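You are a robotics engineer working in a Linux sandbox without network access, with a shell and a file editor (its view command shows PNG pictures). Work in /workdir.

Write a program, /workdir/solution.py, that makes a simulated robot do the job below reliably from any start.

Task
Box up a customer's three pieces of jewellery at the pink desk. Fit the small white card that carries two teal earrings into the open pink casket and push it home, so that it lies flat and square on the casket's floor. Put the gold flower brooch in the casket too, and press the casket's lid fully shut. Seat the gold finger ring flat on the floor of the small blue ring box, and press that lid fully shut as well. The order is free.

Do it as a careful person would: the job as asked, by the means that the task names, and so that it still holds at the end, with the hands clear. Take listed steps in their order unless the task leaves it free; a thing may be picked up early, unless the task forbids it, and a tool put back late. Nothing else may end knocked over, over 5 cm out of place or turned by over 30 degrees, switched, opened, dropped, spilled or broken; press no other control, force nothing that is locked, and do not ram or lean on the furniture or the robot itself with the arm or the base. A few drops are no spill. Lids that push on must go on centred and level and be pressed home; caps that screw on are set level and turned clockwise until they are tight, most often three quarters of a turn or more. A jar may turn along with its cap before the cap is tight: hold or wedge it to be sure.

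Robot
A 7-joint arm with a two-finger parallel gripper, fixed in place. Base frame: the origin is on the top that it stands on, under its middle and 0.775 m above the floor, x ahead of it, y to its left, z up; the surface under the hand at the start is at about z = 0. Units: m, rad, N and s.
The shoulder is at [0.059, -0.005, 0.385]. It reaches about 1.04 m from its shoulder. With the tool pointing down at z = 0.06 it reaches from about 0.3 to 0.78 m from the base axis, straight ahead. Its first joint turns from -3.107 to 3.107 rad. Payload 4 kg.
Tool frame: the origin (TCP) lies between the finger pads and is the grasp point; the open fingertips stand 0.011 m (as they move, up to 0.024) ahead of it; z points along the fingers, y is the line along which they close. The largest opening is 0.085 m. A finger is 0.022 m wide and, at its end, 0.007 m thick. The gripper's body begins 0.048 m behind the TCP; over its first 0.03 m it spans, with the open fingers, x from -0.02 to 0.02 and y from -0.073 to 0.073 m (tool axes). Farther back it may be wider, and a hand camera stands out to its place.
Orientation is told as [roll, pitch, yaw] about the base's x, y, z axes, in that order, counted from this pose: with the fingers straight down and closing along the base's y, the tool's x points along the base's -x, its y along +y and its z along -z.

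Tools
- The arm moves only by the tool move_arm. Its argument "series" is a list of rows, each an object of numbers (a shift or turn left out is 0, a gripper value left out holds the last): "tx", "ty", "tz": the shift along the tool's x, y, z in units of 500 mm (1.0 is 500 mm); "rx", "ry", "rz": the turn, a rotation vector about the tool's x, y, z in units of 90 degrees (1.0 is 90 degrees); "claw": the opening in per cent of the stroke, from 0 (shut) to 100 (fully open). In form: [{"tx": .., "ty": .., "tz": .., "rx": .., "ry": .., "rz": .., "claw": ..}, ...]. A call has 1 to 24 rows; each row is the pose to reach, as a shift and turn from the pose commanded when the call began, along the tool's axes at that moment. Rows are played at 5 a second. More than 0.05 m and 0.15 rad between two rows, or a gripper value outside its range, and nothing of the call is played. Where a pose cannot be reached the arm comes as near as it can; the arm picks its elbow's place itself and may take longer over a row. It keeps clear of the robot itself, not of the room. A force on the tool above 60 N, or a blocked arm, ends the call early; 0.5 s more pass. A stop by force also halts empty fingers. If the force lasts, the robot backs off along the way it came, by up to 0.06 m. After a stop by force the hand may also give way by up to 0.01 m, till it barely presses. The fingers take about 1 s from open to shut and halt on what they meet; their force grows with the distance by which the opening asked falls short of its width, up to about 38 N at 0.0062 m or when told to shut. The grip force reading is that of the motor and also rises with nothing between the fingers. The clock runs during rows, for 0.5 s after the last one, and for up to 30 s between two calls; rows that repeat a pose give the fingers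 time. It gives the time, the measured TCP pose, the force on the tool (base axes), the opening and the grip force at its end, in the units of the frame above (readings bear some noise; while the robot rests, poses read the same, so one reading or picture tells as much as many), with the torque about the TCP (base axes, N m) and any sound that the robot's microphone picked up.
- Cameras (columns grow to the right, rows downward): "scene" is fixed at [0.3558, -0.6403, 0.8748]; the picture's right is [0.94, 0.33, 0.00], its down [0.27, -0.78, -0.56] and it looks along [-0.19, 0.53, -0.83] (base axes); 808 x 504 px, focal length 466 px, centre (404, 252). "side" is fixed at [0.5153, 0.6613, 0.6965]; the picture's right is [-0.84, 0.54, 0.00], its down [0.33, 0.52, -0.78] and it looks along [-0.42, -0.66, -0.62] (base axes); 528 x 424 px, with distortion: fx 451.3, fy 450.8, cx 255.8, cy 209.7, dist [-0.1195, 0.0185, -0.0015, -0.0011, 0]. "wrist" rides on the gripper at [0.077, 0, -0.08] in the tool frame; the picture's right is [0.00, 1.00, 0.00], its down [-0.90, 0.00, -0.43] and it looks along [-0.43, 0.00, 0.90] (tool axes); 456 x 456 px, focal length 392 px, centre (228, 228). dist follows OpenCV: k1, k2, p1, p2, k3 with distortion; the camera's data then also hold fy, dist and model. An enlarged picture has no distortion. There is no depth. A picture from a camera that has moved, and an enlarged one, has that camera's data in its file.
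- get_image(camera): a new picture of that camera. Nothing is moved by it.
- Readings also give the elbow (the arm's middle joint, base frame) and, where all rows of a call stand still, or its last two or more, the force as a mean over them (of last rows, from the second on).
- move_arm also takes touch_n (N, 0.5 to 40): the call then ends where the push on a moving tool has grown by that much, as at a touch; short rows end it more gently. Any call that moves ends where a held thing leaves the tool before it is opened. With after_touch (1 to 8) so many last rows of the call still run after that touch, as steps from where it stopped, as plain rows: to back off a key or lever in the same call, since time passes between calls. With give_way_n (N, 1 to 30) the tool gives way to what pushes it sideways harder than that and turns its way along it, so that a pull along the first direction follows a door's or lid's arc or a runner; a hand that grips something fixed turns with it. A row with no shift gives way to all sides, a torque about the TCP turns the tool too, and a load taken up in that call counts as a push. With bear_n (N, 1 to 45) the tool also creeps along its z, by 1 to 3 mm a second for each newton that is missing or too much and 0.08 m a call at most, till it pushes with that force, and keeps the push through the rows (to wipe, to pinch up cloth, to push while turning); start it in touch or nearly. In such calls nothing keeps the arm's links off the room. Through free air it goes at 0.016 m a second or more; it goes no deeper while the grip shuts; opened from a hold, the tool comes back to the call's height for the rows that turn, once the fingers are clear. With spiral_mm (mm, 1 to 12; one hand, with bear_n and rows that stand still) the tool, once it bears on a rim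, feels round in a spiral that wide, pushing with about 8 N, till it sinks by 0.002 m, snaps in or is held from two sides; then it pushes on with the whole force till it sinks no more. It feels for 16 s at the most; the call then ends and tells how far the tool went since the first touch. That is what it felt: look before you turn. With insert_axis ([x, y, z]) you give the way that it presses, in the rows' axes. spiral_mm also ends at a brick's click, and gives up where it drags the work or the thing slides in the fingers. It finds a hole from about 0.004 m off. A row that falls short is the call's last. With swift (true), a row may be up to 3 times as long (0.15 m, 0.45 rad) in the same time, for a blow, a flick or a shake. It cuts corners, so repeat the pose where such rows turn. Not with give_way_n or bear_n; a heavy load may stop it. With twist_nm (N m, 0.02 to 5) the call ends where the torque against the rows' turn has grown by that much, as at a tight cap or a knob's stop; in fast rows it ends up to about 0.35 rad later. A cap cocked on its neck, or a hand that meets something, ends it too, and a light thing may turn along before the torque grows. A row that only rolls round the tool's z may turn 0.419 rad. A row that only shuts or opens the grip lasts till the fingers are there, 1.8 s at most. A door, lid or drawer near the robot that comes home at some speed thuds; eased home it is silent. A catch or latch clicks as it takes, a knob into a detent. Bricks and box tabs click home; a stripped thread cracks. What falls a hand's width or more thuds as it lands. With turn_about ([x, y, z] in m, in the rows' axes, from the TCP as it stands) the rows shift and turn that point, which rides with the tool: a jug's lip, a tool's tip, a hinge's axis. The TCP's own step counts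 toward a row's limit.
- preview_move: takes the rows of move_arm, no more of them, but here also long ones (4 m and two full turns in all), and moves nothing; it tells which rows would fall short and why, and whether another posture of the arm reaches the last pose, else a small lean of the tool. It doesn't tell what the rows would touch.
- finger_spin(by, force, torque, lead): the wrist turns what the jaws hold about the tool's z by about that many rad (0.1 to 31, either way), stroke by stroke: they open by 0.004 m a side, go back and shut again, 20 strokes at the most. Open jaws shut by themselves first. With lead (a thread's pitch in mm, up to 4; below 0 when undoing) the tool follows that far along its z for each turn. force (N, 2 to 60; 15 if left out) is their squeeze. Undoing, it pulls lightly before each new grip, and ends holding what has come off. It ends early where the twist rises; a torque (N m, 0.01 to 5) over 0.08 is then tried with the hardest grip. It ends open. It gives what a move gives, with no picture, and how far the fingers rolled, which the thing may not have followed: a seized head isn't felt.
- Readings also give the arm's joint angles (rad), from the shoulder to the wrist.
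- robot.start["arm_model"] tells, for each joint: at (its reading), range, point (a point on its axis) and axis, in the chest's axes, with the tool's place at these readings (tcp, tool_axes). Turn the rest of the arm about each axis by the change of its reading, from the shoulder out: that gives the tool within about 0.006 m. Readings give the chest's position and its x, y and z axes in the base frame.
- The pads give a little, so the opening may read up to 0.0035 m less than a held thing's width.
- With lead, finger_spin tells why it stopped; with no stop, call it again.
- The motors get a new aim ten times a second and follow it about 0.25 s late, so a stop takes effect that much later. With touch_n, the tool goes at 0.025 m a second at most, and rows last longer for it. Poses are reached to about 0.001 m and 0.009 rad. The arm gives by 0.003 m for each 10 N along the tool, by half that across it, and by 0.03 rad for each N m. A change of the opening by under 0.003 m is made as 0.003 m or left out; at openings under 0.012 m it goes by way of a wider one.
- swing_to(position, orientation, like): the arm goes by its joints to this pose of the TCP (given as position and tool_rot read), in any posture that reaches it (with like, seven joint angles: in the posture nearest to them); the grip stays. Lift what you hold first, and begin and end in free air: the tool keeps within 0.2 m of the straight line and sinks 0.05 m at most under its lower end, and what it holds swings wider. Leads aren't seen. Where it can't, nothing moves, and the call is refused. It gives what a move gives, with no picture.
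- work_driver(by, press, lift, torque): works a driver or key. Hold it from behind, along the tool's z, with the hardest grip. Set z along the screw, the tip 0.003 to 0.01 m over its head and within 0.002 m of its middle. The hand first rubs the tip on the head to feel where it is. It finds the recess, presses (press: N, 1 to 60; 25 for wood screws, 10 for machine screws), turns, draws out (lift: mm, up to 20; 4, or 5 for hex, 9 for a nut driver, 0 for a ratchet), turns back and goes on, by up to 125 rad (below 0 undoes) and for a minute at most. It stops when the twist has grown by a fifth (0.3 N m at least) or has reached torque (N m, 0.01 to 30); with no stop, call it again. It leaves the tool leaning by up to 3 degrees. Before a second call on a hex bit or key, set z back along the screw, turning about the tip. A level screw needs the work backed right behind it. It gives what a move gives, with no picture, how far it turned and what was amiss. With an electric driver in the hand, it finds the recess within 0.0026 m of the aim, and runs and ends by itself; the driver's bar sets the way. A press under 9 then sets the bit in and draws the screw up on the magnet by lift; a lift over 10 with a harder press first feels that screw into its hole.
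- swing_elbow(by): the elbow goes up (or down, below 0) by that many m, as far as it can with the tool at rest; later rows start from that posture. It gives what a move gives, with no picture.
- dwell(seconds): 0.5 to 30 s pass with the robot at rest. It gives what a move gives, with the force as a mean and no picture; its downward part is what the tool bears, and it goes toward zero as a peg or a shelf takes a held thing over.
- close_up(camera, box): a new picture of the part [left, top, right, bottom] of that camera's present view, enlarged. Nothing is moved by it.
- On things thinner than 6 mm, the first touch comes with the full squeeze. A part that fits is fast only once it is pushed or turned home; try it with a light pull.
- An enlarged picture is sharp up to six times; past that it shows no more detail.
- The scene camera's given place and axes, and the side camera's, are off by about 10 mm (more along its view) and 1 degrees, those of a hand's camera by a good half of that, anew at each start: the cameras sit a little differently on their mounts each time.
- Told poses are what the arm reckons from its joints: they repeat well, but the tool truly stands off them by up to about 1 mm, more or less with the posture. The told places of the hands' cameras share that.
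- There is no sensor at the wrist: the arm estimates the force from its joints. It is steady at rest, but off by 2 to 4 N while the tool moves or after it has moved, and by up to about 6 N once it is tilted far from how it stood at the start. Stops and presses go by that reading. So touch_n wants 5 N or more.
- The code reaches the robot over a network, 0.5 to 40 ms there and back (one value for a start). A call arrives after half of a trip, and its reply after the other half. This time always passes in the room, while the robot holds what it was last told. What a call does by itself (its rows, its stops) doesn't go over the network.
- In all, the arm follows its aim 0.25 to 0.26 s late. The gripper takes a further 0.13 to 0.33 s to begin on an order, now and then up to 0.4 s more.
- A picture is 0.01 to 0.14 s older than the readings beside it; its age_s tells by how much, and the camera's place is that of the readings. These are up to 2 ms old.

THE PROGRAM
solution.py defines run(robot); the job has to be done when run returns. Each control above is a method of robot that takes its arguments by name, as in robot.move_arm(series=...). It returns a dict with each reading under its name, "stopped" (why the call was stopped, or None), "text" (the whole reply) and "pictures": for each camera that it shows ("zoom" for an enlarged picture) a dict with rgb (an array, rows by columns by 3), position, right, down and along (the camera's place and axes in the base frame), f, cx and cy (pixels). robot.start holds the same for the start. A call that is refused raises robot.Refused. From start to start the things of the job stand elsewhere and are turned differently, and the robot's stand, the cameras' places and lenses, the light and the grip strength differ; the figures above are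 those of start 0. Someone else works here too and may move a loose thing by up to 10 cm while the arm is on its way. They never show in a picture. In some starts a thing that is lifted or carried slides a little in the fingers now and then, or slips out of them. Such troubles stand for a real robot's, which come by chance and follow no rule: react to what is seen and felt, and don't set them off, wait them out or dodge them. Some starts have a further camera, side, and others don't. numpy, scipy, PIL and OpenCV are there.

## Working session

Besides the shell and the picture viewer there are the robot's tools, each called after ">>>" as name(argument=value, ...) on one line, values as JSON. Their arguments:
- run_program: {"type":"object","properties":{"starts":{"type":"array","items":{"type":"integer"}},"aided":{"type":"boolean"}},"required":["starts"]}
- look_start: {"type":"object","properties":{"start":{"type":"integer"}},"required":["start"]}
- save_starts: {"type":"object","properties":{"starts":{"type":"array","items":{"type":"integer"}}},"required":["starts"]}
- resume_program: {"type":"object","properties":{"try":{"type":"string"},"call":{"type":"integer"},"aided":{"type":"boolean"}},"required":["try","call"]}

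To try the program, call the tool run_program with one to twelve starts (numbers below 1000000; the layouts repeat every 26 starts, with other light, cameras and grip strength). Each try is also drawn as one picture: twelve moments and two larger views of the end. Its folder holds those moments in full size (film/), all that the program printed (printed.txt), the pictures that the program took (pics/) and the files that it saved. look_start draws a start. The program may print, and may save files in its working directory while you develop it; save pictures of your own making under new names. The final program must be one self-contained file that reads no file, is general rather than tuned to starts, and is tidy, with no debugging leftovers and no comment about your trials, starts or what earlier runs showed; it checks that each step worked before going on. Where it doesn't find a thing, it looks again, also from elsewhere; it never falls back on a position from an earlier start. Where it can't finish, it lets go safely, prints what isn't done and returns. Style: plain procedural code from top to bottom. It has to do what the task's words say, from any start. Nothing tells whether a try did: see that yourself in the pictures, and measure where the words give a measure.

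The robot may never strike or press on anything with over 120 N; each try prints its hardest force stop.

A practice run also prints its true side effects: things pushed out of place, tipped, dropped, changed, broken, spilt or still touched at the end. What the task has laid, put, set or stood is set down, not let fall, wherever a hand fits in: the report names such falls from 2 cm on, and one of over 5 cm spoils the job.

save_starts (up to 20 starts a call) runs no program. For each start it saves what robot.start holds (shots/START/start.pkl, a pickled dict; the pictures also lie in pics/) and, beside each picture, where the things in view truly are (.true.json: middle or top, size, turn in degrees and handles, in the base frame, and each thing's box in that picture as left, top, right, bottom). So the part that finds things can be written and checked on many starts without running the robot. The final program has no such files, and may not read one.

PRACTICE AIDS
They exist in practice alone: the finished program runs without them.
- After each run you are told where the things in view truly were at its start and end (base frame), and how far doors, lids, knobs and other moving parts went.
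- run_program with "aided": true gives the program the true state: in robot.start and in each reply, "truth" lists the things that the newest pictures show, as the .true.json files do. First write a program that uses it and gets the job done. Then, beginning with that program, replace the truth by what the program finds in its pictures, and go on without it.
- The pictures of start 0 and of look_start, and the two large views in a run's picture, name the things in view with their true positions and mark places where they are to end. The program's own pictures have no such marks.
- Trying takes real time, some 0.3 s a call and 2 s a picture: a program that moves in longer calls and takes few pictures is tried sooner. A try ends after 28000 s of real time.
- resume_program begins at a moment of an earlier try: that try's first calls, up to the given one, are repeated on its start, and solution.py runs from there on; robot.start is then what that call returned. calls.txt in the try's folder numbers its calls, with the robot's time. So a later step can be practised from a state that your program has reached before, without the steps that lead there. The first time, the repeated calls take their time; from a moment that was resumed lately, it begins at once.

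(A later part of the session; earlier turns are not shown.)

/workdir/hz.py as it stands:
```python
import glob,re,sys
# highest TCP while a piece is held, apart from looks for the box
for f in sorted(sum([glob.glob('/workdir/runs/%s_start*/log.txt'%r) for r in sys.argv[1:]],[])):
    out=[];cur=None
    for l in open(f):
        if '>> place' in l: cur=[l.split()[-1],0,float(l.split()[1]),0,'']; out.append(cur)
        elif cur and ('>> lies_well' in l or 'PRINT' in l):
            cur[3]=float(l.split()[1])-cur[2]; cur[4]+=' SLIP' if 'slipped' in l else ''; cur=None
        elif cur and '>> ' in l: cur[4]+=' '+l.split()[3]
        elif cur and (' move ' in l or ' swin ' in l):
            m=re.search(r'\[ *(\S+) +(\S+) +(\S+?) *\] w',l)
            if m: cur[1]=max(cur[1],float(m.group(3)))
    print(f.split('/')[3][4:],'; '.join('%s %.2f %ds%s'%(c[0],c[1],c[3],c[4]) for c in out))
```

>>> run_program(starts=[318,5,23,16,22,327,337,332], aided=true)

```text
start 318: the program ran to its end; ended at 325 s after 235 calls; force stops 0; side effects: none; picture: runs/046_start318/film.png
truly, at the start (base frame, m): drop earring card middle [0.021, -0.197, 0.005], turned 95.0 degrees; pink trinket casket top [0.13, -0.27, 0.024], turned -90.0 degrees; flower brooch middle [0.186, -0.157, 0.005], turned 92.0 degrees; pink trinket casket lid middle [0.193, -0.27, 0.078], turned to 100.0 degrees (shut 0.0, open 100.0); finger ring middle [0.03, -0.253, 0.003], turned 24.0 degrees; blue ring box top [0.15, -0.42, 0.012], turned 180.0 degrees; blue ring box lid middle [0.15, -0.46, 0.043], turned to 100.0 degrees (shut 0.0, open 100.0); marker cap middle [0.432, -0.271, 0.164], turned 180.0 degrees; pompom pen middle [0.467, -0.251, 0.103], turned 180.0 degrees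; marker pen middle [0.432, -0.271, 0.087], turned 180.0 degrees; pencil middle [0.46, -0.285, 0.079], turned 180.0 degrees; wire bead necklace middle [0.433, -0.476, 0.163], turned 110.0 degrees; pen pot middle [0.452, -0.263, 0.055], turned 180.0 degrees; hand gel cap middle [0.324, -0.48, 0.097], turned 180.0 degrees; size marker middle [0.34, -0.303, 0.009], turned -160.0 degrees; wire bead necklace middle [0.476, -0.514, 0.181], turned 20.0 degrees
truly, at the end (base frame, m): drop earring card middle [0.127, -0.28, 0.029], turned 90.0 degrees; pink trinket casket top [0.13, -0.269, 0.024], turned -90.0 degrees; flower brooch middle [0.126, -0.234, 0.029], turned -22.0 degrees; pink trinket casket lid middle [0.13, -0.269, 0.057], turned to -0.0 degrees (shut 0.0, open 100.0); finger ring middle [0.151, -0.421, 0.015], turned -59.0 degrees; blue ring box top [0.15, -0.42, 0.012], turned 180.0 degrees; blue ring box lid middle [0.15, -0.42, 0.033], turned to -0.0 degrees (shut 0.0, open 100.0); trinket casket middle [0.13, -0.269, 0.02], turned -90.0 degrees; card terminal ok key middle [0.253, -0.297, 0.02], slid to -0.0 (shut 0.0, open 0.003); ring box middle [0.15, -0.42, 0.01], turned 180.0 degrees; card terminal middle [0.28, -0.345, 0.021], turned -172.0 degrees; marker cap middle [0.432, -0.271, 0.164], turned 180.0 degrees; size marker middle [0.326, -0.256, 0.009], turned -130.0 degrees; owl picture tile middle [0.143, -0.576, 0.14], turned 177.0 degrees; hand gel cap middle [0.324, -0.48, 0.097], turned 180.0 degrees; size marker middle [0.34, -0.303, 0.009], turned -160.0 degrees
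truly, parts that move: pink trinket casket lid turns from 0 (shut) to 100 (open) degrees: 100 at the start, -0 to 100 on the way, -0 at the end; blue ring box lid turns from 0 (shut) to 100 (open) degrees: 100 at the start, -0 to 100 on the way, -0 at the end; card terminal ok key slides from 0 (shut) to 3 (open) mm: -0 at the start, -0 to -0 on the way, -0 at the end; cash register seven key slides from 0 (shut) to 3 (open) mm: -0 at the start, -0 to -0 on the way, -0 at the end; cash register four key slides from 0 (shut) to 3 (open) mm: -0 at the start, -0 to -0 on the way, -0 at the end; cash register eight key slides from 0 (shut) to 3 (open) mm: -0 at the start, -0 to -0 on the way, -0 at the end; cash register one key slides from 0 (shut) to 3 (open) mm: -0 at the start, -0 to -0 on the way, -0 at the end; pink desk middle drawer slides from 0 (shut) to 220 (open) mm: 0 at the start, 0 to 0 on the way, 0 at the end
[74] pack: the ring slipped out of the fingers
[164] pack: the arm would not come all the way down
[235] All three pieces are packed and both lids are shut.

start 5: the program ran to its end; ended at 337 s after 250 calls; force stops 0; side effects: none; picture: runs/046_start5/film.png
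truly, at the start (base frame, m): drop earring card middle [0.226, -0.248, 0.005], turned -135.0 degrees; pink trinket casket top [0.283, -0.099, 0.024], turned -45.0 degrees; flower brooch middle [0.238, 0.109, 0.005], turned 36.0 degrees; pink trinket casket lid middle [0.327, -0.055, 0.078], turned to 100.0 degrees (shut 0.0, open 100.0); finger ring middle [0.446, -0.231, 0.003], turned -58.0 degrees; blue ring box top [0.403, -0.191, 0.012], turned -135.0 degrees; blue ring box lid middle [0.431, -0.219, 0.043], turned to 100.0 degrees (shut 0.0, open 100.0); owl picture tile middle [0.509, -0.306, 0.14], turned -138.0 degrees; cash register seven key middle [0.529, -0.403, 0.155], slid to -0.0 (shut 0.0, open 0.003); church picture tile middle [0.431, -0.384, 0.14], turned -133.0 degrees; rose picture tile middle [0.586, -0.229, 0.14], turned -127.0 degrees; cash register four key middle [0.5, -0.433, 0.142], slid to -0.0 (shut 0.0, open 0.003); cash register eight key middle [0.559, -0.433, 0.155], slid to -0.0 (shut 0.0, open 0.003); lace box lid middle [0.492, -0.306, 0.082], turned -133.0 degrees; cash register five key middle [0.529, -0.462, 0.142], slid to -0.0 (shut 0.0, open 0.003); cash register one key middle [0.47, -0.463, 0.129], slid to -0.0 (shut 0.0, open 0.003)
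truly, at the end (base frame, m): drop earring card middle [0.291, -0.107, 0.029], turned 135.0 degrees; pink trinket casket top [0.283, -0.099, 0.024], turned -45.0 degrees; flower brooch middle [0.259, -0.072, 0.029], turned -67.0 degrees; pink trinket casket lid middle [0.283, -0.099, 0.057], turned to -0.0 degrees (shut 0.0, open 100.0); finger ring middle [0.393, -0.179, 0.015], turned 104.0 degrees; blue ring box top [0.391, -0.175, 0.012], turned -135.0 degrees; blue ring box lid middle [0.39, -0.174, 0.033], turned to -0.0 degrees (shut 0.0, open 100.0); trinket casket middle [0.283, -0.099, 0.02], turned -45.0 degrees; card terminal ok key middle [0.389, -0.031, 0.02], slid to -0.0 (shut 0.0, open 0.003); ring box middle [0.391, -0.175, 0.01], turned -135.0 degrees; card terminal middle [0.442, -0.046, 0.021], turned -127.0 degrees; marker cap middle [0.497, 0.114, 0.164], turned -135.0 degrees; owl picture tile middle [0.509, -0.306, 0.14], turned -138.0 degrees; size marker middle [0.411, 0.05, 0.009], turned -85.0 degrees; hand gel cap middle [0.569, -0.111, 0.097], turned -135.0 degrees; church picture tile middle [0.431, -0.384, 0.14], turned -133.0 degrees
truly, parts that move: pink trinket casket lid turns from 0 (shut) to 100 (open) degrees: 100 at the start, -0 to 100 on the way, -0 at the end; blue ring box lid turns from 0 (shut) to 100 (open) degrees: 100 at the start, -0 to 100 on the way, -0 at the end; cash register seven key slides from 0 (shut) to 3 (open) mm: -0 at the start, -0 to -0 on the way, -0 at the end; cash register four key slides from 0 (shut) to 3 (open) mm: -0 at the start, -0 to -0 on the way, -0 at the end; cash register eight key slides from 0 (shut) to 3 (open) mm: -0 at the start, -0 to -0 on the way, -0 at the end; cash register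 five key slides from 0 (shut) to 3 (open) mm: -0 at the start, -0 to -0 on the way, -0 at the end; cash register one key slides from 0 (shut) to 3 (open) mm: -0 at the start, -0 to -0 on the way, -0 at the end; cash register nine key slides from 0 (shut) to 3 (open) mm: -0 at the start, -0 to -0 on the way, -0 at the end
[250] All three pieces are packed and both lids are shut.

start 23: the program ran to its end; ended at 241 s after 216 calls; force stops 0; side effects: none; picture: runs/046_start23/film.png
truly, at the start (base frame, m): drop earring card middle [0.33, 0.24, 0.005], turned -63.0 degrees; pink trinket casket top [0.099, 0.283, 0.024], turned 45.0 degrees; flower brooch middle [-0.085, 0.239, 0.005], turned -40.0 degrees; pink trinket casket lid middle [0.054, 0.327, 0.078], turned to 100.0 degrees (shut 0.0, open 100.0); finger ring middle [0.139, 0.218, 0.003], turned -20.0 degrees; blue ring box top [0.191, 0.403, 0.012], turned -45.0 degrees; blue ring box lid middle [0.219, 0.431, 0.043], turned to 100.0 degrees (shut 0.0, open 100.0); wire bead necklace middle [0.03, 0.643, 0.163], turned -115.0 degrees; marker cap middle [-0.114, 0.497, 0.164], turned -45.0 degrees; wire bead necklace middle [0.077, 0.676, 0.172], turned -25.0 degrees; hand gel cap middle [0.11, 0.569, 0.097], turned -45.0 degrees; wire bead necklace middle [0.097, 0.667, 0.163], turned -25.0 degrees; wire bead necklace middle [0.026, 0.7, 0.181], turned 155.0 degrees; wire bead necklace middle [0.006, 0.709, 0.181], turned 155.0 degrees; rose picture tile middle [0.229, 0.586, 0.14], turned -37.0 degrees; pompom pen middle [-0.153, 0.508, 0.103], turned -45.0 degrees
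truly, at the end (base frame, m): drop earring card middle [0.107, 0.291, 0.029], turned -135.0 degrees; pink trinket casket top [0.099, 0.283, 0.024], turned 45.0 degrees; flower brooch middle [-0.132, 0.212, 0.005], turned -38.0 degrees; pink trinket casket lid middle [0.055, 0.327, 0.078], turned to 100.0 degrees (shut 0.0, open 100.0); blue ring box top [0.191, 0.403, 0.012], turned -45.0 degrees; blue ring box lid middle [0.191, 0.403, 0.033], turned to -0.0 degrees (shut 0.0, open 100.0); trinket casket middle [0.099, 0.283, 0.02], turned 45.0 degrees; card terminal ok key middle [0.031, 0.389, 0.02], slid to -0.0 (shut 0.0, open 0.003); ring box middle [0.191, 0.403, 0.01], turned -45.0 degrees; card terminal middle [0.046, 0.442, 0.021], turned -37.0 degrees; marker cap middle [-0.114, 0.497, 0.164], turned -45.0 degrees; owl picture tile middle [0.306, 0.509, 0.14], turned -48.0 degrees; hand gel cap middle [0.11, 0.569, 0.097], turned -45.0 degrees; size marker middle [-0.05, 0.411, 0.009], turned 5.0 degrees; size marker middle [-0.026, 0.455, 0.009], turned -25.0 degrees; church picture tile middle [0.384, 0.431, 0.14], turned -43.0 degrees
truly, parts that move: pink trinket casket lid turns from 0 (shut) to 100 (open) degrees: 100 at the start, 100 to 100 on the way, 100 at the end; blue ring box lid turns from 0 (shut) to 100 (open) degrees: 100 at the start, -0 to 100 on the way, -0 at the end; card terminal ok key slides from 0 (shut) to 3 (open) mm: -0 at the start, -0 to -0 on the way, -0 at the end; cash register seven key slides from 0 (shut) to 3 (open) mm: -0 at the start, -0 to -0 on the way, -0 at the end; cash register four key slides from 0 (shut) to 3 (open) mm: -0 at the start, -0 to -0 on the way, -0 at the end; cash register eight key slides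 from 0 (shut) to 3 (open) mm: -0 at the start, -0 to -0 on the way, -0 at the end; cash register one key slides from 0 (shut) to 3 (open) mm: -0 at the start, -0 to -0 on the way, -0 at the end; cash register five key slides from 0 (shut) to 3 (open) mm: -0 at the start, -0 to -0 on the way, -0 at the end
[107] pack: the fingers closed to 0 mm, which is not the brooch
[135] pack: no way of holding the hand is within reach
[145] pack: no way of holding the hand is within reach
[153] pack: no way of holding the hand is within reach
[161] pack: no way of holding the hand is within reach
[169] pack: no way of holding the hand is within reach
[177] pack: no way of holding the hand is within reach
[185] pack: no way of holding the hand is within reach
[216] Not done: the brooch is not packed; the casket is not shut.

start 16: the program ran to its end; ended at 322 s after 226 calls; force stops 0; side effects: none; picture: runs/046_start16/film.png
truly, at the start (base frame, m): drop earring card middle [0.224, -0.378, 0.005], turned -30.0 degrees; pink trinket casket top [0.283, -0.099, 0.024], turned -45.0 degrees; flower brooch middle [0.254, 0.313, 0.005], turned 164.0 degrees; pink trinket casket lid middle [0.327, -0.055, 0.078], turned to 100.0 degrees (shut 0.0, open 100.0); finger ring middle [0.262, -0.442, 0.003], turned 42.0 degrees; blue ring box top [0.403, -0.191, 0.012], turned -135.0 degrees; blue ring box lid middle [0.431, -0.219, 0.043], turned to 100.0 degrees (shut 0.0, open 100.0); marker cap middle [0.497, 0.114, 0.164], turned -135.0 degrees; pompom pen middle [0.508, 0.153, 0.103], turned -135.0 degrees; pencil middle [0.527, 0.124, 0.079], turned -135.0 degrees; marker pen middle [0.497, 0.114, 0.087], turned -135.0 degrees; pen pot middle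 [0.506, 0.134, 0.055], turned -135.0 degrees; lattice basket middle [0.424, 0.194, 0.061], turned -135.0 degrees; nail varnish middle [0.473, 0.217, 0.04], turned -133.0 degrees; nail varnish middle [0.449, 0.193, 0.04], turned -135.0 degrees; nail varnish middle [0.448, 0.243, 0.04], turned -135.0 degrees
truly, at the end (base frame, m): drop earring card middle [0.291, -0.108, 0.029], turned -45.0 degrees; pink trinket casket top [0.283, -0.099, 0.024], turned -45.0 degrees; flower brooch middle [0.26, -0.071, 0.029], turned 66.0 degrees; pink trinket casket lid middle [0.283, -0.099, 0.057], turned to -0.0 degrees (shut 0.0, open 100.0); finger ring middle [0.404, -0.191, 0.015], turned 46.0 degrees; blue ring box top [0.403, -0.191, 0.012], turned -135.0 degrees; blue ring box lid middle [0.403, -0.191, 0.033], turned to -0.0 degrees (shut 0.0, open 100.0); trinket casket middle [0.283, -0.099, 0.02], turned -45.0 degrees; card terminal ok key middle [0.389, -0.031, 0.02], slid to -0.0 (shut 0.0, open 0.003); ring box middle [0.403, -0.191, 0.01], turned -135.0 degrees; card terminal middle [0.442, -0.046, 0.021], turned -127.0 degrees; marker cap middle [0.497, 0.114, 0.164], turned -135.0 degrees; owl picture tile middle [0.509, -0.306, 0.14], turned -138.0 degrees; size marker middle [0.411, 0.05, 0.009], turned -85.0 degrees; hand gel cap middle [0.569, -0.11, 0.097], turned -135.0 degrees; size marker middle [0.455, 0.026, 0.009], turned -115.0 degrees
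truly, parts that move: pink trinket casket lid turns from 0 (shut) to 100 (open) degrees: 100 at the start, -0 to 100 on the way, -0 at the end; blue ring box lid turns from 0 (shut) to 100 (open) degrees: 100 at the start, -0 to 100 on the way, -0 at the end; card terminal ok key slides from 0 (shut) to 3 (open) mm: -0 at the start, -0 to -0 on the way, -0 at the end; cash register seven key slides from 0 (shut) to 3 (open) mm: -0 at the start, -0 to -0 on the way, -0 at the end; cash register four key slides from 0 (shut) to 3 (open) mm: -0 at the start, -0 to -0 on the way, -0 at the end; cash register eight key slides from 0 (shut) to 3 (open) mm: -0 at the start, -0 to -0 on the way, -0 at the end; cash register one key slides from 0 (shut) to 3 (open) mm: -0 at the start, -0 to -0 on the way, -0 at the end; cash register two key slides from 0 (shut) to 3 (open) mm: -0 at the start, -0 to -0 on the way, -0 at the end
[81] pack: the fingers closed to 0 mm, which is not the ring
[226] All three pieces are packed and both lids are shut.

start 22: the program ran to its end; ended at 320 s after 224 calls; force stops 0; side effects: none; picture: runs/046_start22/film.png
truly, at the start (base frame, m): drop earring card middle [0.005, -0.189, 0.005], turned -87.0 degrees; pink trinket casket top [0.13, -0.27, 0.024], turned -90.0 degrees; flower brooch middle [0.234, -0.117, 0.005], turned 170.0 degrees; pink trinket casket lid middle [0.193, -0.27, 0.078], turned to 100.0 degrees (shut 0.0, open 100.0); finger ring middle [0.018, -0.326, 0.003], turned -45.0 degrees; blue ring box top [0.15, -0.42, 0.012], turned 180.0 degrees; blue ring box lid middle [0.15, -0.46, 0.043], turned to 100.0 degrees (shut 0.0, open 100.0); hand gel cap middle [0.324, -0.48, 0.097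], turned 180.0 degrees; marker cap middle [0.432, -0.271, 0.164], turned 180.0 degrees; rose picture tile middle [0.253, -0.576, 0.14], turned -172.0 degrees; wire bead necklace middle [0.433, -0.476, 0.163], turned 110.0 degrees; owl picture tile middle [0.143, -0.576, 0.14], turned 177.0 degrees; wire bead necklace middle [0.403, -0.54, 0.163], turned -160.0 degrees; wire bead necklace middle [0.423, -0.533, 0.172], turned -160.0 degrees; card terminal middle [0.28, -0.345, 0.021], turned -172.0 degrees; card terminal ok key middle [0.253, -0.297, 0.02], slid to -0.0 (shut 0.0, open 0.003)
truly, at the end (base frame, m): drop earring card middle [0.13, -0.282, 0.029], turned -90.0 degrees; pink trinket casket top [0.13, -0.27, 0.024], turned -90.0 degrees; flower brooch middle [0.133, -0.234, 0.029], turned 68.0 degrees; pink trinket casket lid middle [0.13, -0.27, 0.057], turned to -0.0 degrees (shut 0.0, open 100.0); finger ring middle [0.148, -0.42, 0.015], turned -23.0 degrees; blue ring box top [0.149, -0.42, 0.012], turned -180.0 degrees; blue ring box lid middle [0.149, -0.42, 0.033], turned to -0.0 degrees (shut 0.0, open 100.0); trinket casket middle [0.13, -0.27, 0.02], turned -90.0 degrees; card terminal ok key middle [0.253, -0.297, 0.02], slid to -0.0 (shut 0.0, open 0.003); ring box middle [0.149, -0.42, 0.01], turned -180.0 degrees; card terminal middle [0.28, -0.345, 0.021], turned -172.0 degrees; marker cap middle [0.432, -0.271, 0.164], turned 180.0 degrees; size marker middle [0.326, -0.256, 0.009], turned -130.0 degrees; owl picture tile middle [0.143, -0.576, 0.14], turned 177.0 degrees; hand gel cap middle [0.324, -0.48, 0.097], turned 180.0 degrees; size marker middle [0.34, -0.303, 0.009], turned -160.0 degrees
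truly, parts that move: pink trinket casket lid turns from 0 (shut) to 100 (open) degrees: 100 at the start, -0 to 100 on the way, -0 at the end; blue ring box lid turns from 0 (shut) to 100 (open) degrees: 100 at the start, -0 to 100 on the way, -0 at the end; card terminal ok key slides from 0 (shut) to 3 (open) mm: -0 at the start, -0 to -0 on the way, -0 at the end; cash register seven key slides from 0 (shut) to 3 (open) mm: -0 at the start, -0 to -0 on the way, -0 at the end; cash register four key slides from 0 (shut) to 3 (open) mm: -0 at the start, -0 to -0 on the way, -0 at the end; cash register one key slides from 0 (shut) to 3 (open) mm: -0 at the start, -0 to -0 on the way, -0 at the end; cash register eight key slides from 0 (shut) to 3 (open) mm: -0 at the start, -0 to -0 on the way, -0 at the end; cash register five key slides from 0 (shut) to 3 (open) mm: -0 at the start, -0 to -0 on the way, -0 at the end
[151] pack: the arm would not come all the way down
[224] All three pieces are packed and both lids are shut.

start 327: the program ran to its end; ended at 230 s after 170 calls; force stops 0; side effects: none; picture: runs/046_start327/film.png
truly, at the start (base frame, m): drop earring card middle [-0.001, -0.259, 0.005], turned 126.0 degrees; pink trinket casket top [0.13, -0.27, 0.024], turned -90.0 degrees; flower brooch middle [0.296, -0.197, 0.005], turned -148.0 degrees; pink trinket casket lid middle [0.193, -0.27, 0.078], turned to 100.0 degrees (shut 0.0, open 100.0); finger ring middle [0.155, -0.368, 0.003], turned 48.0 degrees; blue ring box top [0.15, -0.42, 0.012], turned 180.0 degrees; blue ring box lid middle [0.15, -0.46, 0.043], turned to 100.0 degrees (shut 0.0, open 100.0); marker cap middle [0.432, -0.271, 0.164],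 turned 180.0 degrees; wire bead necklace middle [0.433, -0.476, 0.163], turned 110.0 degrees; hand gel cap middle [0.324, -0.48, 0.097], turned 180.0 degrees; wire bead necklace middle [0.423, -0.533, 0.172], turned -160.0 degrees; wire bead necklace middle [0.403, -0.54, 0.163], turned -160.0 degrees; pompom pen middle [0.467, -0.251, 0.103], turned 180.0 degrees; wire bead necklace middle [0.476, -0.514, 0.181], turned 20.0 degrees; wire bead necklace middle [0.497, -0.506, 0.181], turned 20.0 degrees; rose picture tile middle [0.253, -0.576, 0.14], turned -172.0 degrees
truly, at the end (base frame, m): drop earring card middle [0.129, -0.281, 0.029], turned 90.0 degrees; pink trinket casket top [0.13, -0.269, 0.024], turned -90.0 degrees; flower brooch middle [0.129, -0.233, 0.029], turned 157.0 degrees; pink trinket casket lid middle [0.13, -0.269, 0.057], turned to -0.0 degrees (shut 0.0, open 100.0); finger ring middle [0.151, -0.416, 0.015], turned 57.0 degrees; blue ring box top [0.15, -0.42, 0.012], turned -180.0 degrees; blue ring box lid middle [0.15, -0.42, 0.033], turned to -0.0 degrees (shut 0.0, open 100.0); trinket casket middle [0.13, -0.269, 0.02], turned -90.0 degrees; card terminal ok key middle [0.253, -0.297, 0.02], slid to -0.0 (shut 0.0, open 0.003); ring box middle [0.15, -0.42, 0.01], turned -180.0 degrees; card terminal middle [0.28, -0.345, 0.021], turned -172.0 degrees; marker cap middle [0.432, -0.271, 0.164], turned 180.0 degrees; size marker middle [0.326, -0.256, 0.009], turned -130.0 degrees; owl picture tile middle [0.143, -0.576, 0.14], turned 177.0 degrees; hand gel cap middle [0.324, -0.48, 0.097], turned 180.0 degrees; size marker middle [0.34, -0.303, 0.009], turned -160.0 degrees
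truly, parts that move: pink trinket casket lid turns from 0 (shut) to 100 (open) degrees: 100 at the start, -0 to 100 on the way, -0 at the end; blue ring box lid turns from 0 (shut) to 100 (open) degrees: 100 at the start, -0 to 100 on the way, -0 at the end; card terminal ok key slides from 0 (shut) to 3 (open) mm: -0 at the start, -0 to -0 on the way, -0 at the end; cash register seven key slides from 0 (shut) to 3 (open) mm: -0 at the start, -0 to -0 on the way, -0 at the end; cash register four key slides from 0 (shut) to 3 (open) mm: -0 at the start, -0 to -0 on the way, -0 at the end; cash register one key slides from 0 (shut) to 3 (open) mm: -0 at the start, -0 to -0 on the way, -0 at the end; cash register eight key slides from 0 (shut) to 3 (open) mm: -0 at the start, -0 to -0 on the way, -0 at the end; cash register five key slides from 0 (shut) to 3 (open) mm: -0 at the start, -0 to -0 on the way, -0 at the end
[62] pack: the ring slipped out of the fingers
[170] All three pieces are packed and both lids are shut.

start 337: the program ran to its end; ended at 306 s after 222 calls; force stops 0; side effects: none; picture: runs/046_start337/film.png
truly, at the start (base frame, m): drop earring card middle [0.265, -0.237, 0.005], turned 112.0 degrees; pink trinket casket top [0.283, -0.099, 0.024], turned -45.0 degrees; flower brooch middle [0.293, 0.243, 0.005], turned -130.0 degrees; pink trinket casket lid middle [0.327, -0.055, 0.078], turned to 100.0 degrees (shut 0.0, open 100.0); finger ring middle [0.416, -0.264, 0.003], turned 176.0 degrees; blue ring box top [0.403, -0.191, 0.012], turned -135.0 degrees; blue ring box lid middle [0.431, -0.219, 0.043], turned to 100.0 degrees (shut 0.0, open 100.0); marker cap middle [0.497, 0.114, 0.164],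 turned -135.0 degrees; pompom pen middle [0.508, 0.153, 0.103], turned -135.0 degrees; marker pen middle [0.497, 0.114, 0.087], turned -135.0 degrees; pencil middle [0.527, 0.124, 0.079], turned -135.0 degrees; pen pot middle [0.506, 0.134, 0.055], turned -135.0 degrees; lattice basket middle [0.424, 0.194, 0.061], turned -135.0 degrees; nail varnish middle [0.401, 0.146, 0.04], turned -135.0 degrees; nail varnish middle [0.425, 0.169, 0.04], turned -133.0 degrees; nail varnish middle [0.375, 0.17, 0.04], turned -137.0 degrees
truly, at the end (base frame, m): drop earring card middle [0.279, -0.098, 0.029], turned 135.0 degrees; pink trinket casket top [0.29, -0.107, 0.024], turned -45.0 degrees; flower brooch middle [0.317, -0.128, 0.029], turned 79.0 degrees; pink trinket casket lid middle [0.29, -0.107, 0.057], turned to -0.0 degrees (shut 0.0, open 100.0); blue ring box top [0.403, -0.189, 0.012], turned -133.0 degrees; blue ring box lid middle [0.402, -0.189, 0.033], turned to -0.0 degrees (shut 0.0, open 100.0); trinket casket middle [0.29, -0.107, 0.02], turned -45.0 degrees; card terminal ok key middle [0.389, -0.031, 0.02], slid to -0.0 (shut 0.0, open 0.003); ring box middle [0.403, -0.189, 0.01], turned -133.0 degrees; card terminal middle [0.442, -0.046, 0.021], turned -127.0 degrees; owl picture tile middle [0.509, -0.306, 0.14], turned -138.0 degrees; marker cap middle [0.497, 0.114, 0.164], turned -135.0 degrees; hand gel cap middle [0.569, -0.111, 0.097], turned -135.0 degrees; church picture tile middle [0.431, -0.384, 0.14], turned -133.0 degrees; size marker middle [0.411, 0.05, 0.009], turned -85.0 degrees; lace box lid middle [0.492, -0.306, 0.082], turned -133.0 degrees
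truly, parts that move: pink trinket casket lid turns from 0 (shut) to 100 (open) degrees: 100 at the start, -0 to 100 on the way, -0 at the end; blue ring box lid turns from 0 (shut) to 100 (open) degrees: 100 at the start, -0 to 100 on the way, -0 at the end; card terminal ok key slides from 0 (shut) to 3 (open) mm: -0 at the start, -0 to -0 on the way, -0 at the end; cash register seven key slides from 0 (shut) to 3 (open) mm: -0 at the start, -0 to -0 on the way, -0 at the end; cash register four key slides from 0 (shut) to 3 (open) mm: -0 at the start, -0 to -0 on the way, -0 at the end; cash register eight key slides from 0 (shut) to 3 (open) mm: -0 at the start, -0 to -0 on the way, -0 at the end; cash register one key slides from 0 (shut) to 3 (open) mm: -0 at the start, -0 to -0 on the way, -0 at the end; cash register two key slides from 0 (shut) to 3 (open) mm: -0 at the start, -0 to -0 on the way, -0 at the end
[222] All three pieces are packed and both lids are shut.

start 332: the program ran to its end; ended at 309 s after 223 calls; force stops 0; side effects: none; picture: runs/046_start332/film.png
truly, at the start (base frame, m): drop earring card middle [0.345, -0.523, 0.005], turned -126.0 degrees; pink trinket casket top [0.283, -0.099, 0.024], turned -45.0 degrees; flower brooch middle [0.22, 0.172, 0.005], turned -145.0 degrees; pink trinket casket lid middle [0.327, -0.055, 0.078], turned to 100.0 degrees (shut 0.0, open 100.0); finger ring middle [0.288, -0.209, 0.003], turned -122.0 degrees; blue ring box top [0.403, -0.191, 0.012], turned -135.0 degrees; blue ring box lid middle [0.431, -0.219, 0.043], turned to 100.0 degrees (shut 0.0, open 100.0); church picture tile middle [0.431, -0.384, 0.14], turned -133.0 degrees; cash register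 one key middle [0.47, -0.463, 0.129], slid to -0.0 (shut 0.0, open 0.003); cash register four key middle [0.5, -0.433, 0.142], slid to -0.0 (shut 0.0, open 0.003); cash register two key middle [0.5, -0.492, 0.129], slid to -0.0 (shut 0.0, open 0.003); cash register seven key middle [0.53, -0.403, 0.155], slid to -0.0 (shut 0.0, open 0.003); owl picture tile middle [0.509, -0.306, 0.14], turned -138.0 degrees; cash register five key middle [0.529, -0.462, 0.142], slid to -0.0 (shut 0.0, open 0.003); lace box lid middle [0.492, -0.306, 0.082], turned -133.0 degrees; cash register eight key middle [0.559, -0.433, 0.155], slid to -0.0 (shut 0.0, open 0.003)
truly, at the end (base frame, m): drop earring card middle [0.291, -0.108, 0.029], turned 135.0 degrees; pink trinket casket top [0.283, -0.099, 0.024], turned -45.0 degrees; flower brooch middle [0.259, -0.077, 0.029], turned 68.0 degrees; pink trinket casket lid middle [0.283, -0.099, 0.057], turned to -0.0 degrees (shut 0.0, open 100.0); blue ring box top [0.403, -0.191, 0.012], turned -132.0 degrees; blue ring box lid middle [0.403, -0.19, 0.033], turned to -0.0 degrees (shut 0.0, open 100.0); trinket casket middle [0.283, -0.099, 0.02], turned -45.0 degrees; card terminal ok key middle [0.389, -0.031, 0.02], slid to -0.0 (shut 0.0, open 0.003); ring box middle [0.403, -0.191, 0.01], turned -132.0 degrees; card terminal middle [0.442, -0.046, 0.021], turned -127.0 degrees; marker cap middle [0.497, 0.114, 0.164], turned -135.0 degrees; owl picture tile middle [0.509, -0.306, 0.14], turned -138.0 degrees; size marker middle [0.411, 0.05, 0.009], turned -85.0 degrees; hand gel cap middle [0.569, -0.11, 0.097], turned -135.0 degrees; size marker middle [0.455, 0.026, 0.009], turned -115.0 degrees; church picture tile middle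 [0.431, -0.384, 0.14], turned -133.0 degrees
truly, parts that move: pink trinket casket lid turns from 0 (shut) to 100 (open) degrees: 100 at the start, -0 to 100 on the way, -0 at the end; blue ring box lid turns from 0 (shut) to 100 (open) degrees: 100 at the start, -0 to 100 on the way, -0 at the end; cash register one key slides from 0 (shut) to 3 (open) mm: -0 at the start, -0 to -0 on the way, -0 at the end; cash register four key slides from 0 (shut) to 3 (open) mm: -0 at the start, -0 to -0 on the way, -0 at the end; cash register two key slides from 0 (shut) to 3 (open) mm: -0 at the start, -0 to -0 on the way, -0 at the end; cash register seven key slides from 0 (shut) to 3 (open) mm: -0 at the start, -0 to -0 on the way, -0 at the end; cash register five key slides from 0 (shut) to 3 (open) mm: -0 at the start, -0 to -0 on the way, -0 at the end; cash register eight key slides from 0 (shut) to 3 (open) mm: -0 at the start, -0 to -0 on the way, -0 at the end
[115] pack: the fingers closed to 0 mm, which is not the brooch
[223] All three pieces are packed and both lids are shut.
```

```bash
cd /workdir && ls && wc -l src/*.py && python3 hz.py 046 | tail -40
```

```text
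base.py
build.sh
cal0.py
cal1.py
cal2.py
cal3.py
cc.py
cc2.py
cf.py
ck.py
core.py
e1.py
e2.py
e3.py
e4.py
e5.py
ed.py
ef.py
emp.py
ev.py
fe.py
fg.py
h1.py
h2.py
h3.py
h4.py
h5.py
hm.py
hs.py
hz.py
lay.py
lg.sh
log.txt
mm.py
mont.py
mp.py
oc.py
or1.py
ov.py
p1.py
p2.py
pics
plan.py
qs.py
rb.py
rb2.py
rb3.py
runs
rz.py
s2.py
shots
slips.py
sol_038.py
solution.py
src
src_023
src_032
src_038
src_041
src_044
st.py
start0
summ.py
sv.py
t1.py
t2.py
t3.py
t4.py
t5.py
t6.py
t7.py
t8.py
tint.npy
tl.py
tn.py
tv.py
uw.py
v
w2.py
w3.py
w4.py
ways.py
ways_new.txt
ways_new2.txt
ways_old.txt
wb.py
  206 src/a_head.py
  235 src/b_see.py
  147 src/c_map.py
  326 src/d_move.py
  273 src/e_find.py
  506 src/f_job.py
   79 src/z_dev.py
 1772 total
start16 ring 0.10 18s; brooch 0.16 20s; card 0.12 21s
start22 ring 0.10 15s; brooch 0.16 21s; card 0.12 18s
start23 ring 0.10 23s; card 0.12 21s
start318 ring 0.07 8s SLIP; brooch 0.12 20s; card 0.12 18s
start327 ring 0.16 6s SLIP; brooch 0.16 17s; card 0.12 20s
start332 ring 0.10 17s; brooch 0.16 23s; card 0.12 25s
start337 ring 0.12 18s; brooch 0.16 24s; card 0.12 20s
start5 ring 0.22 51s find find; brooch 0.16 21s; card 0.12 22s
```

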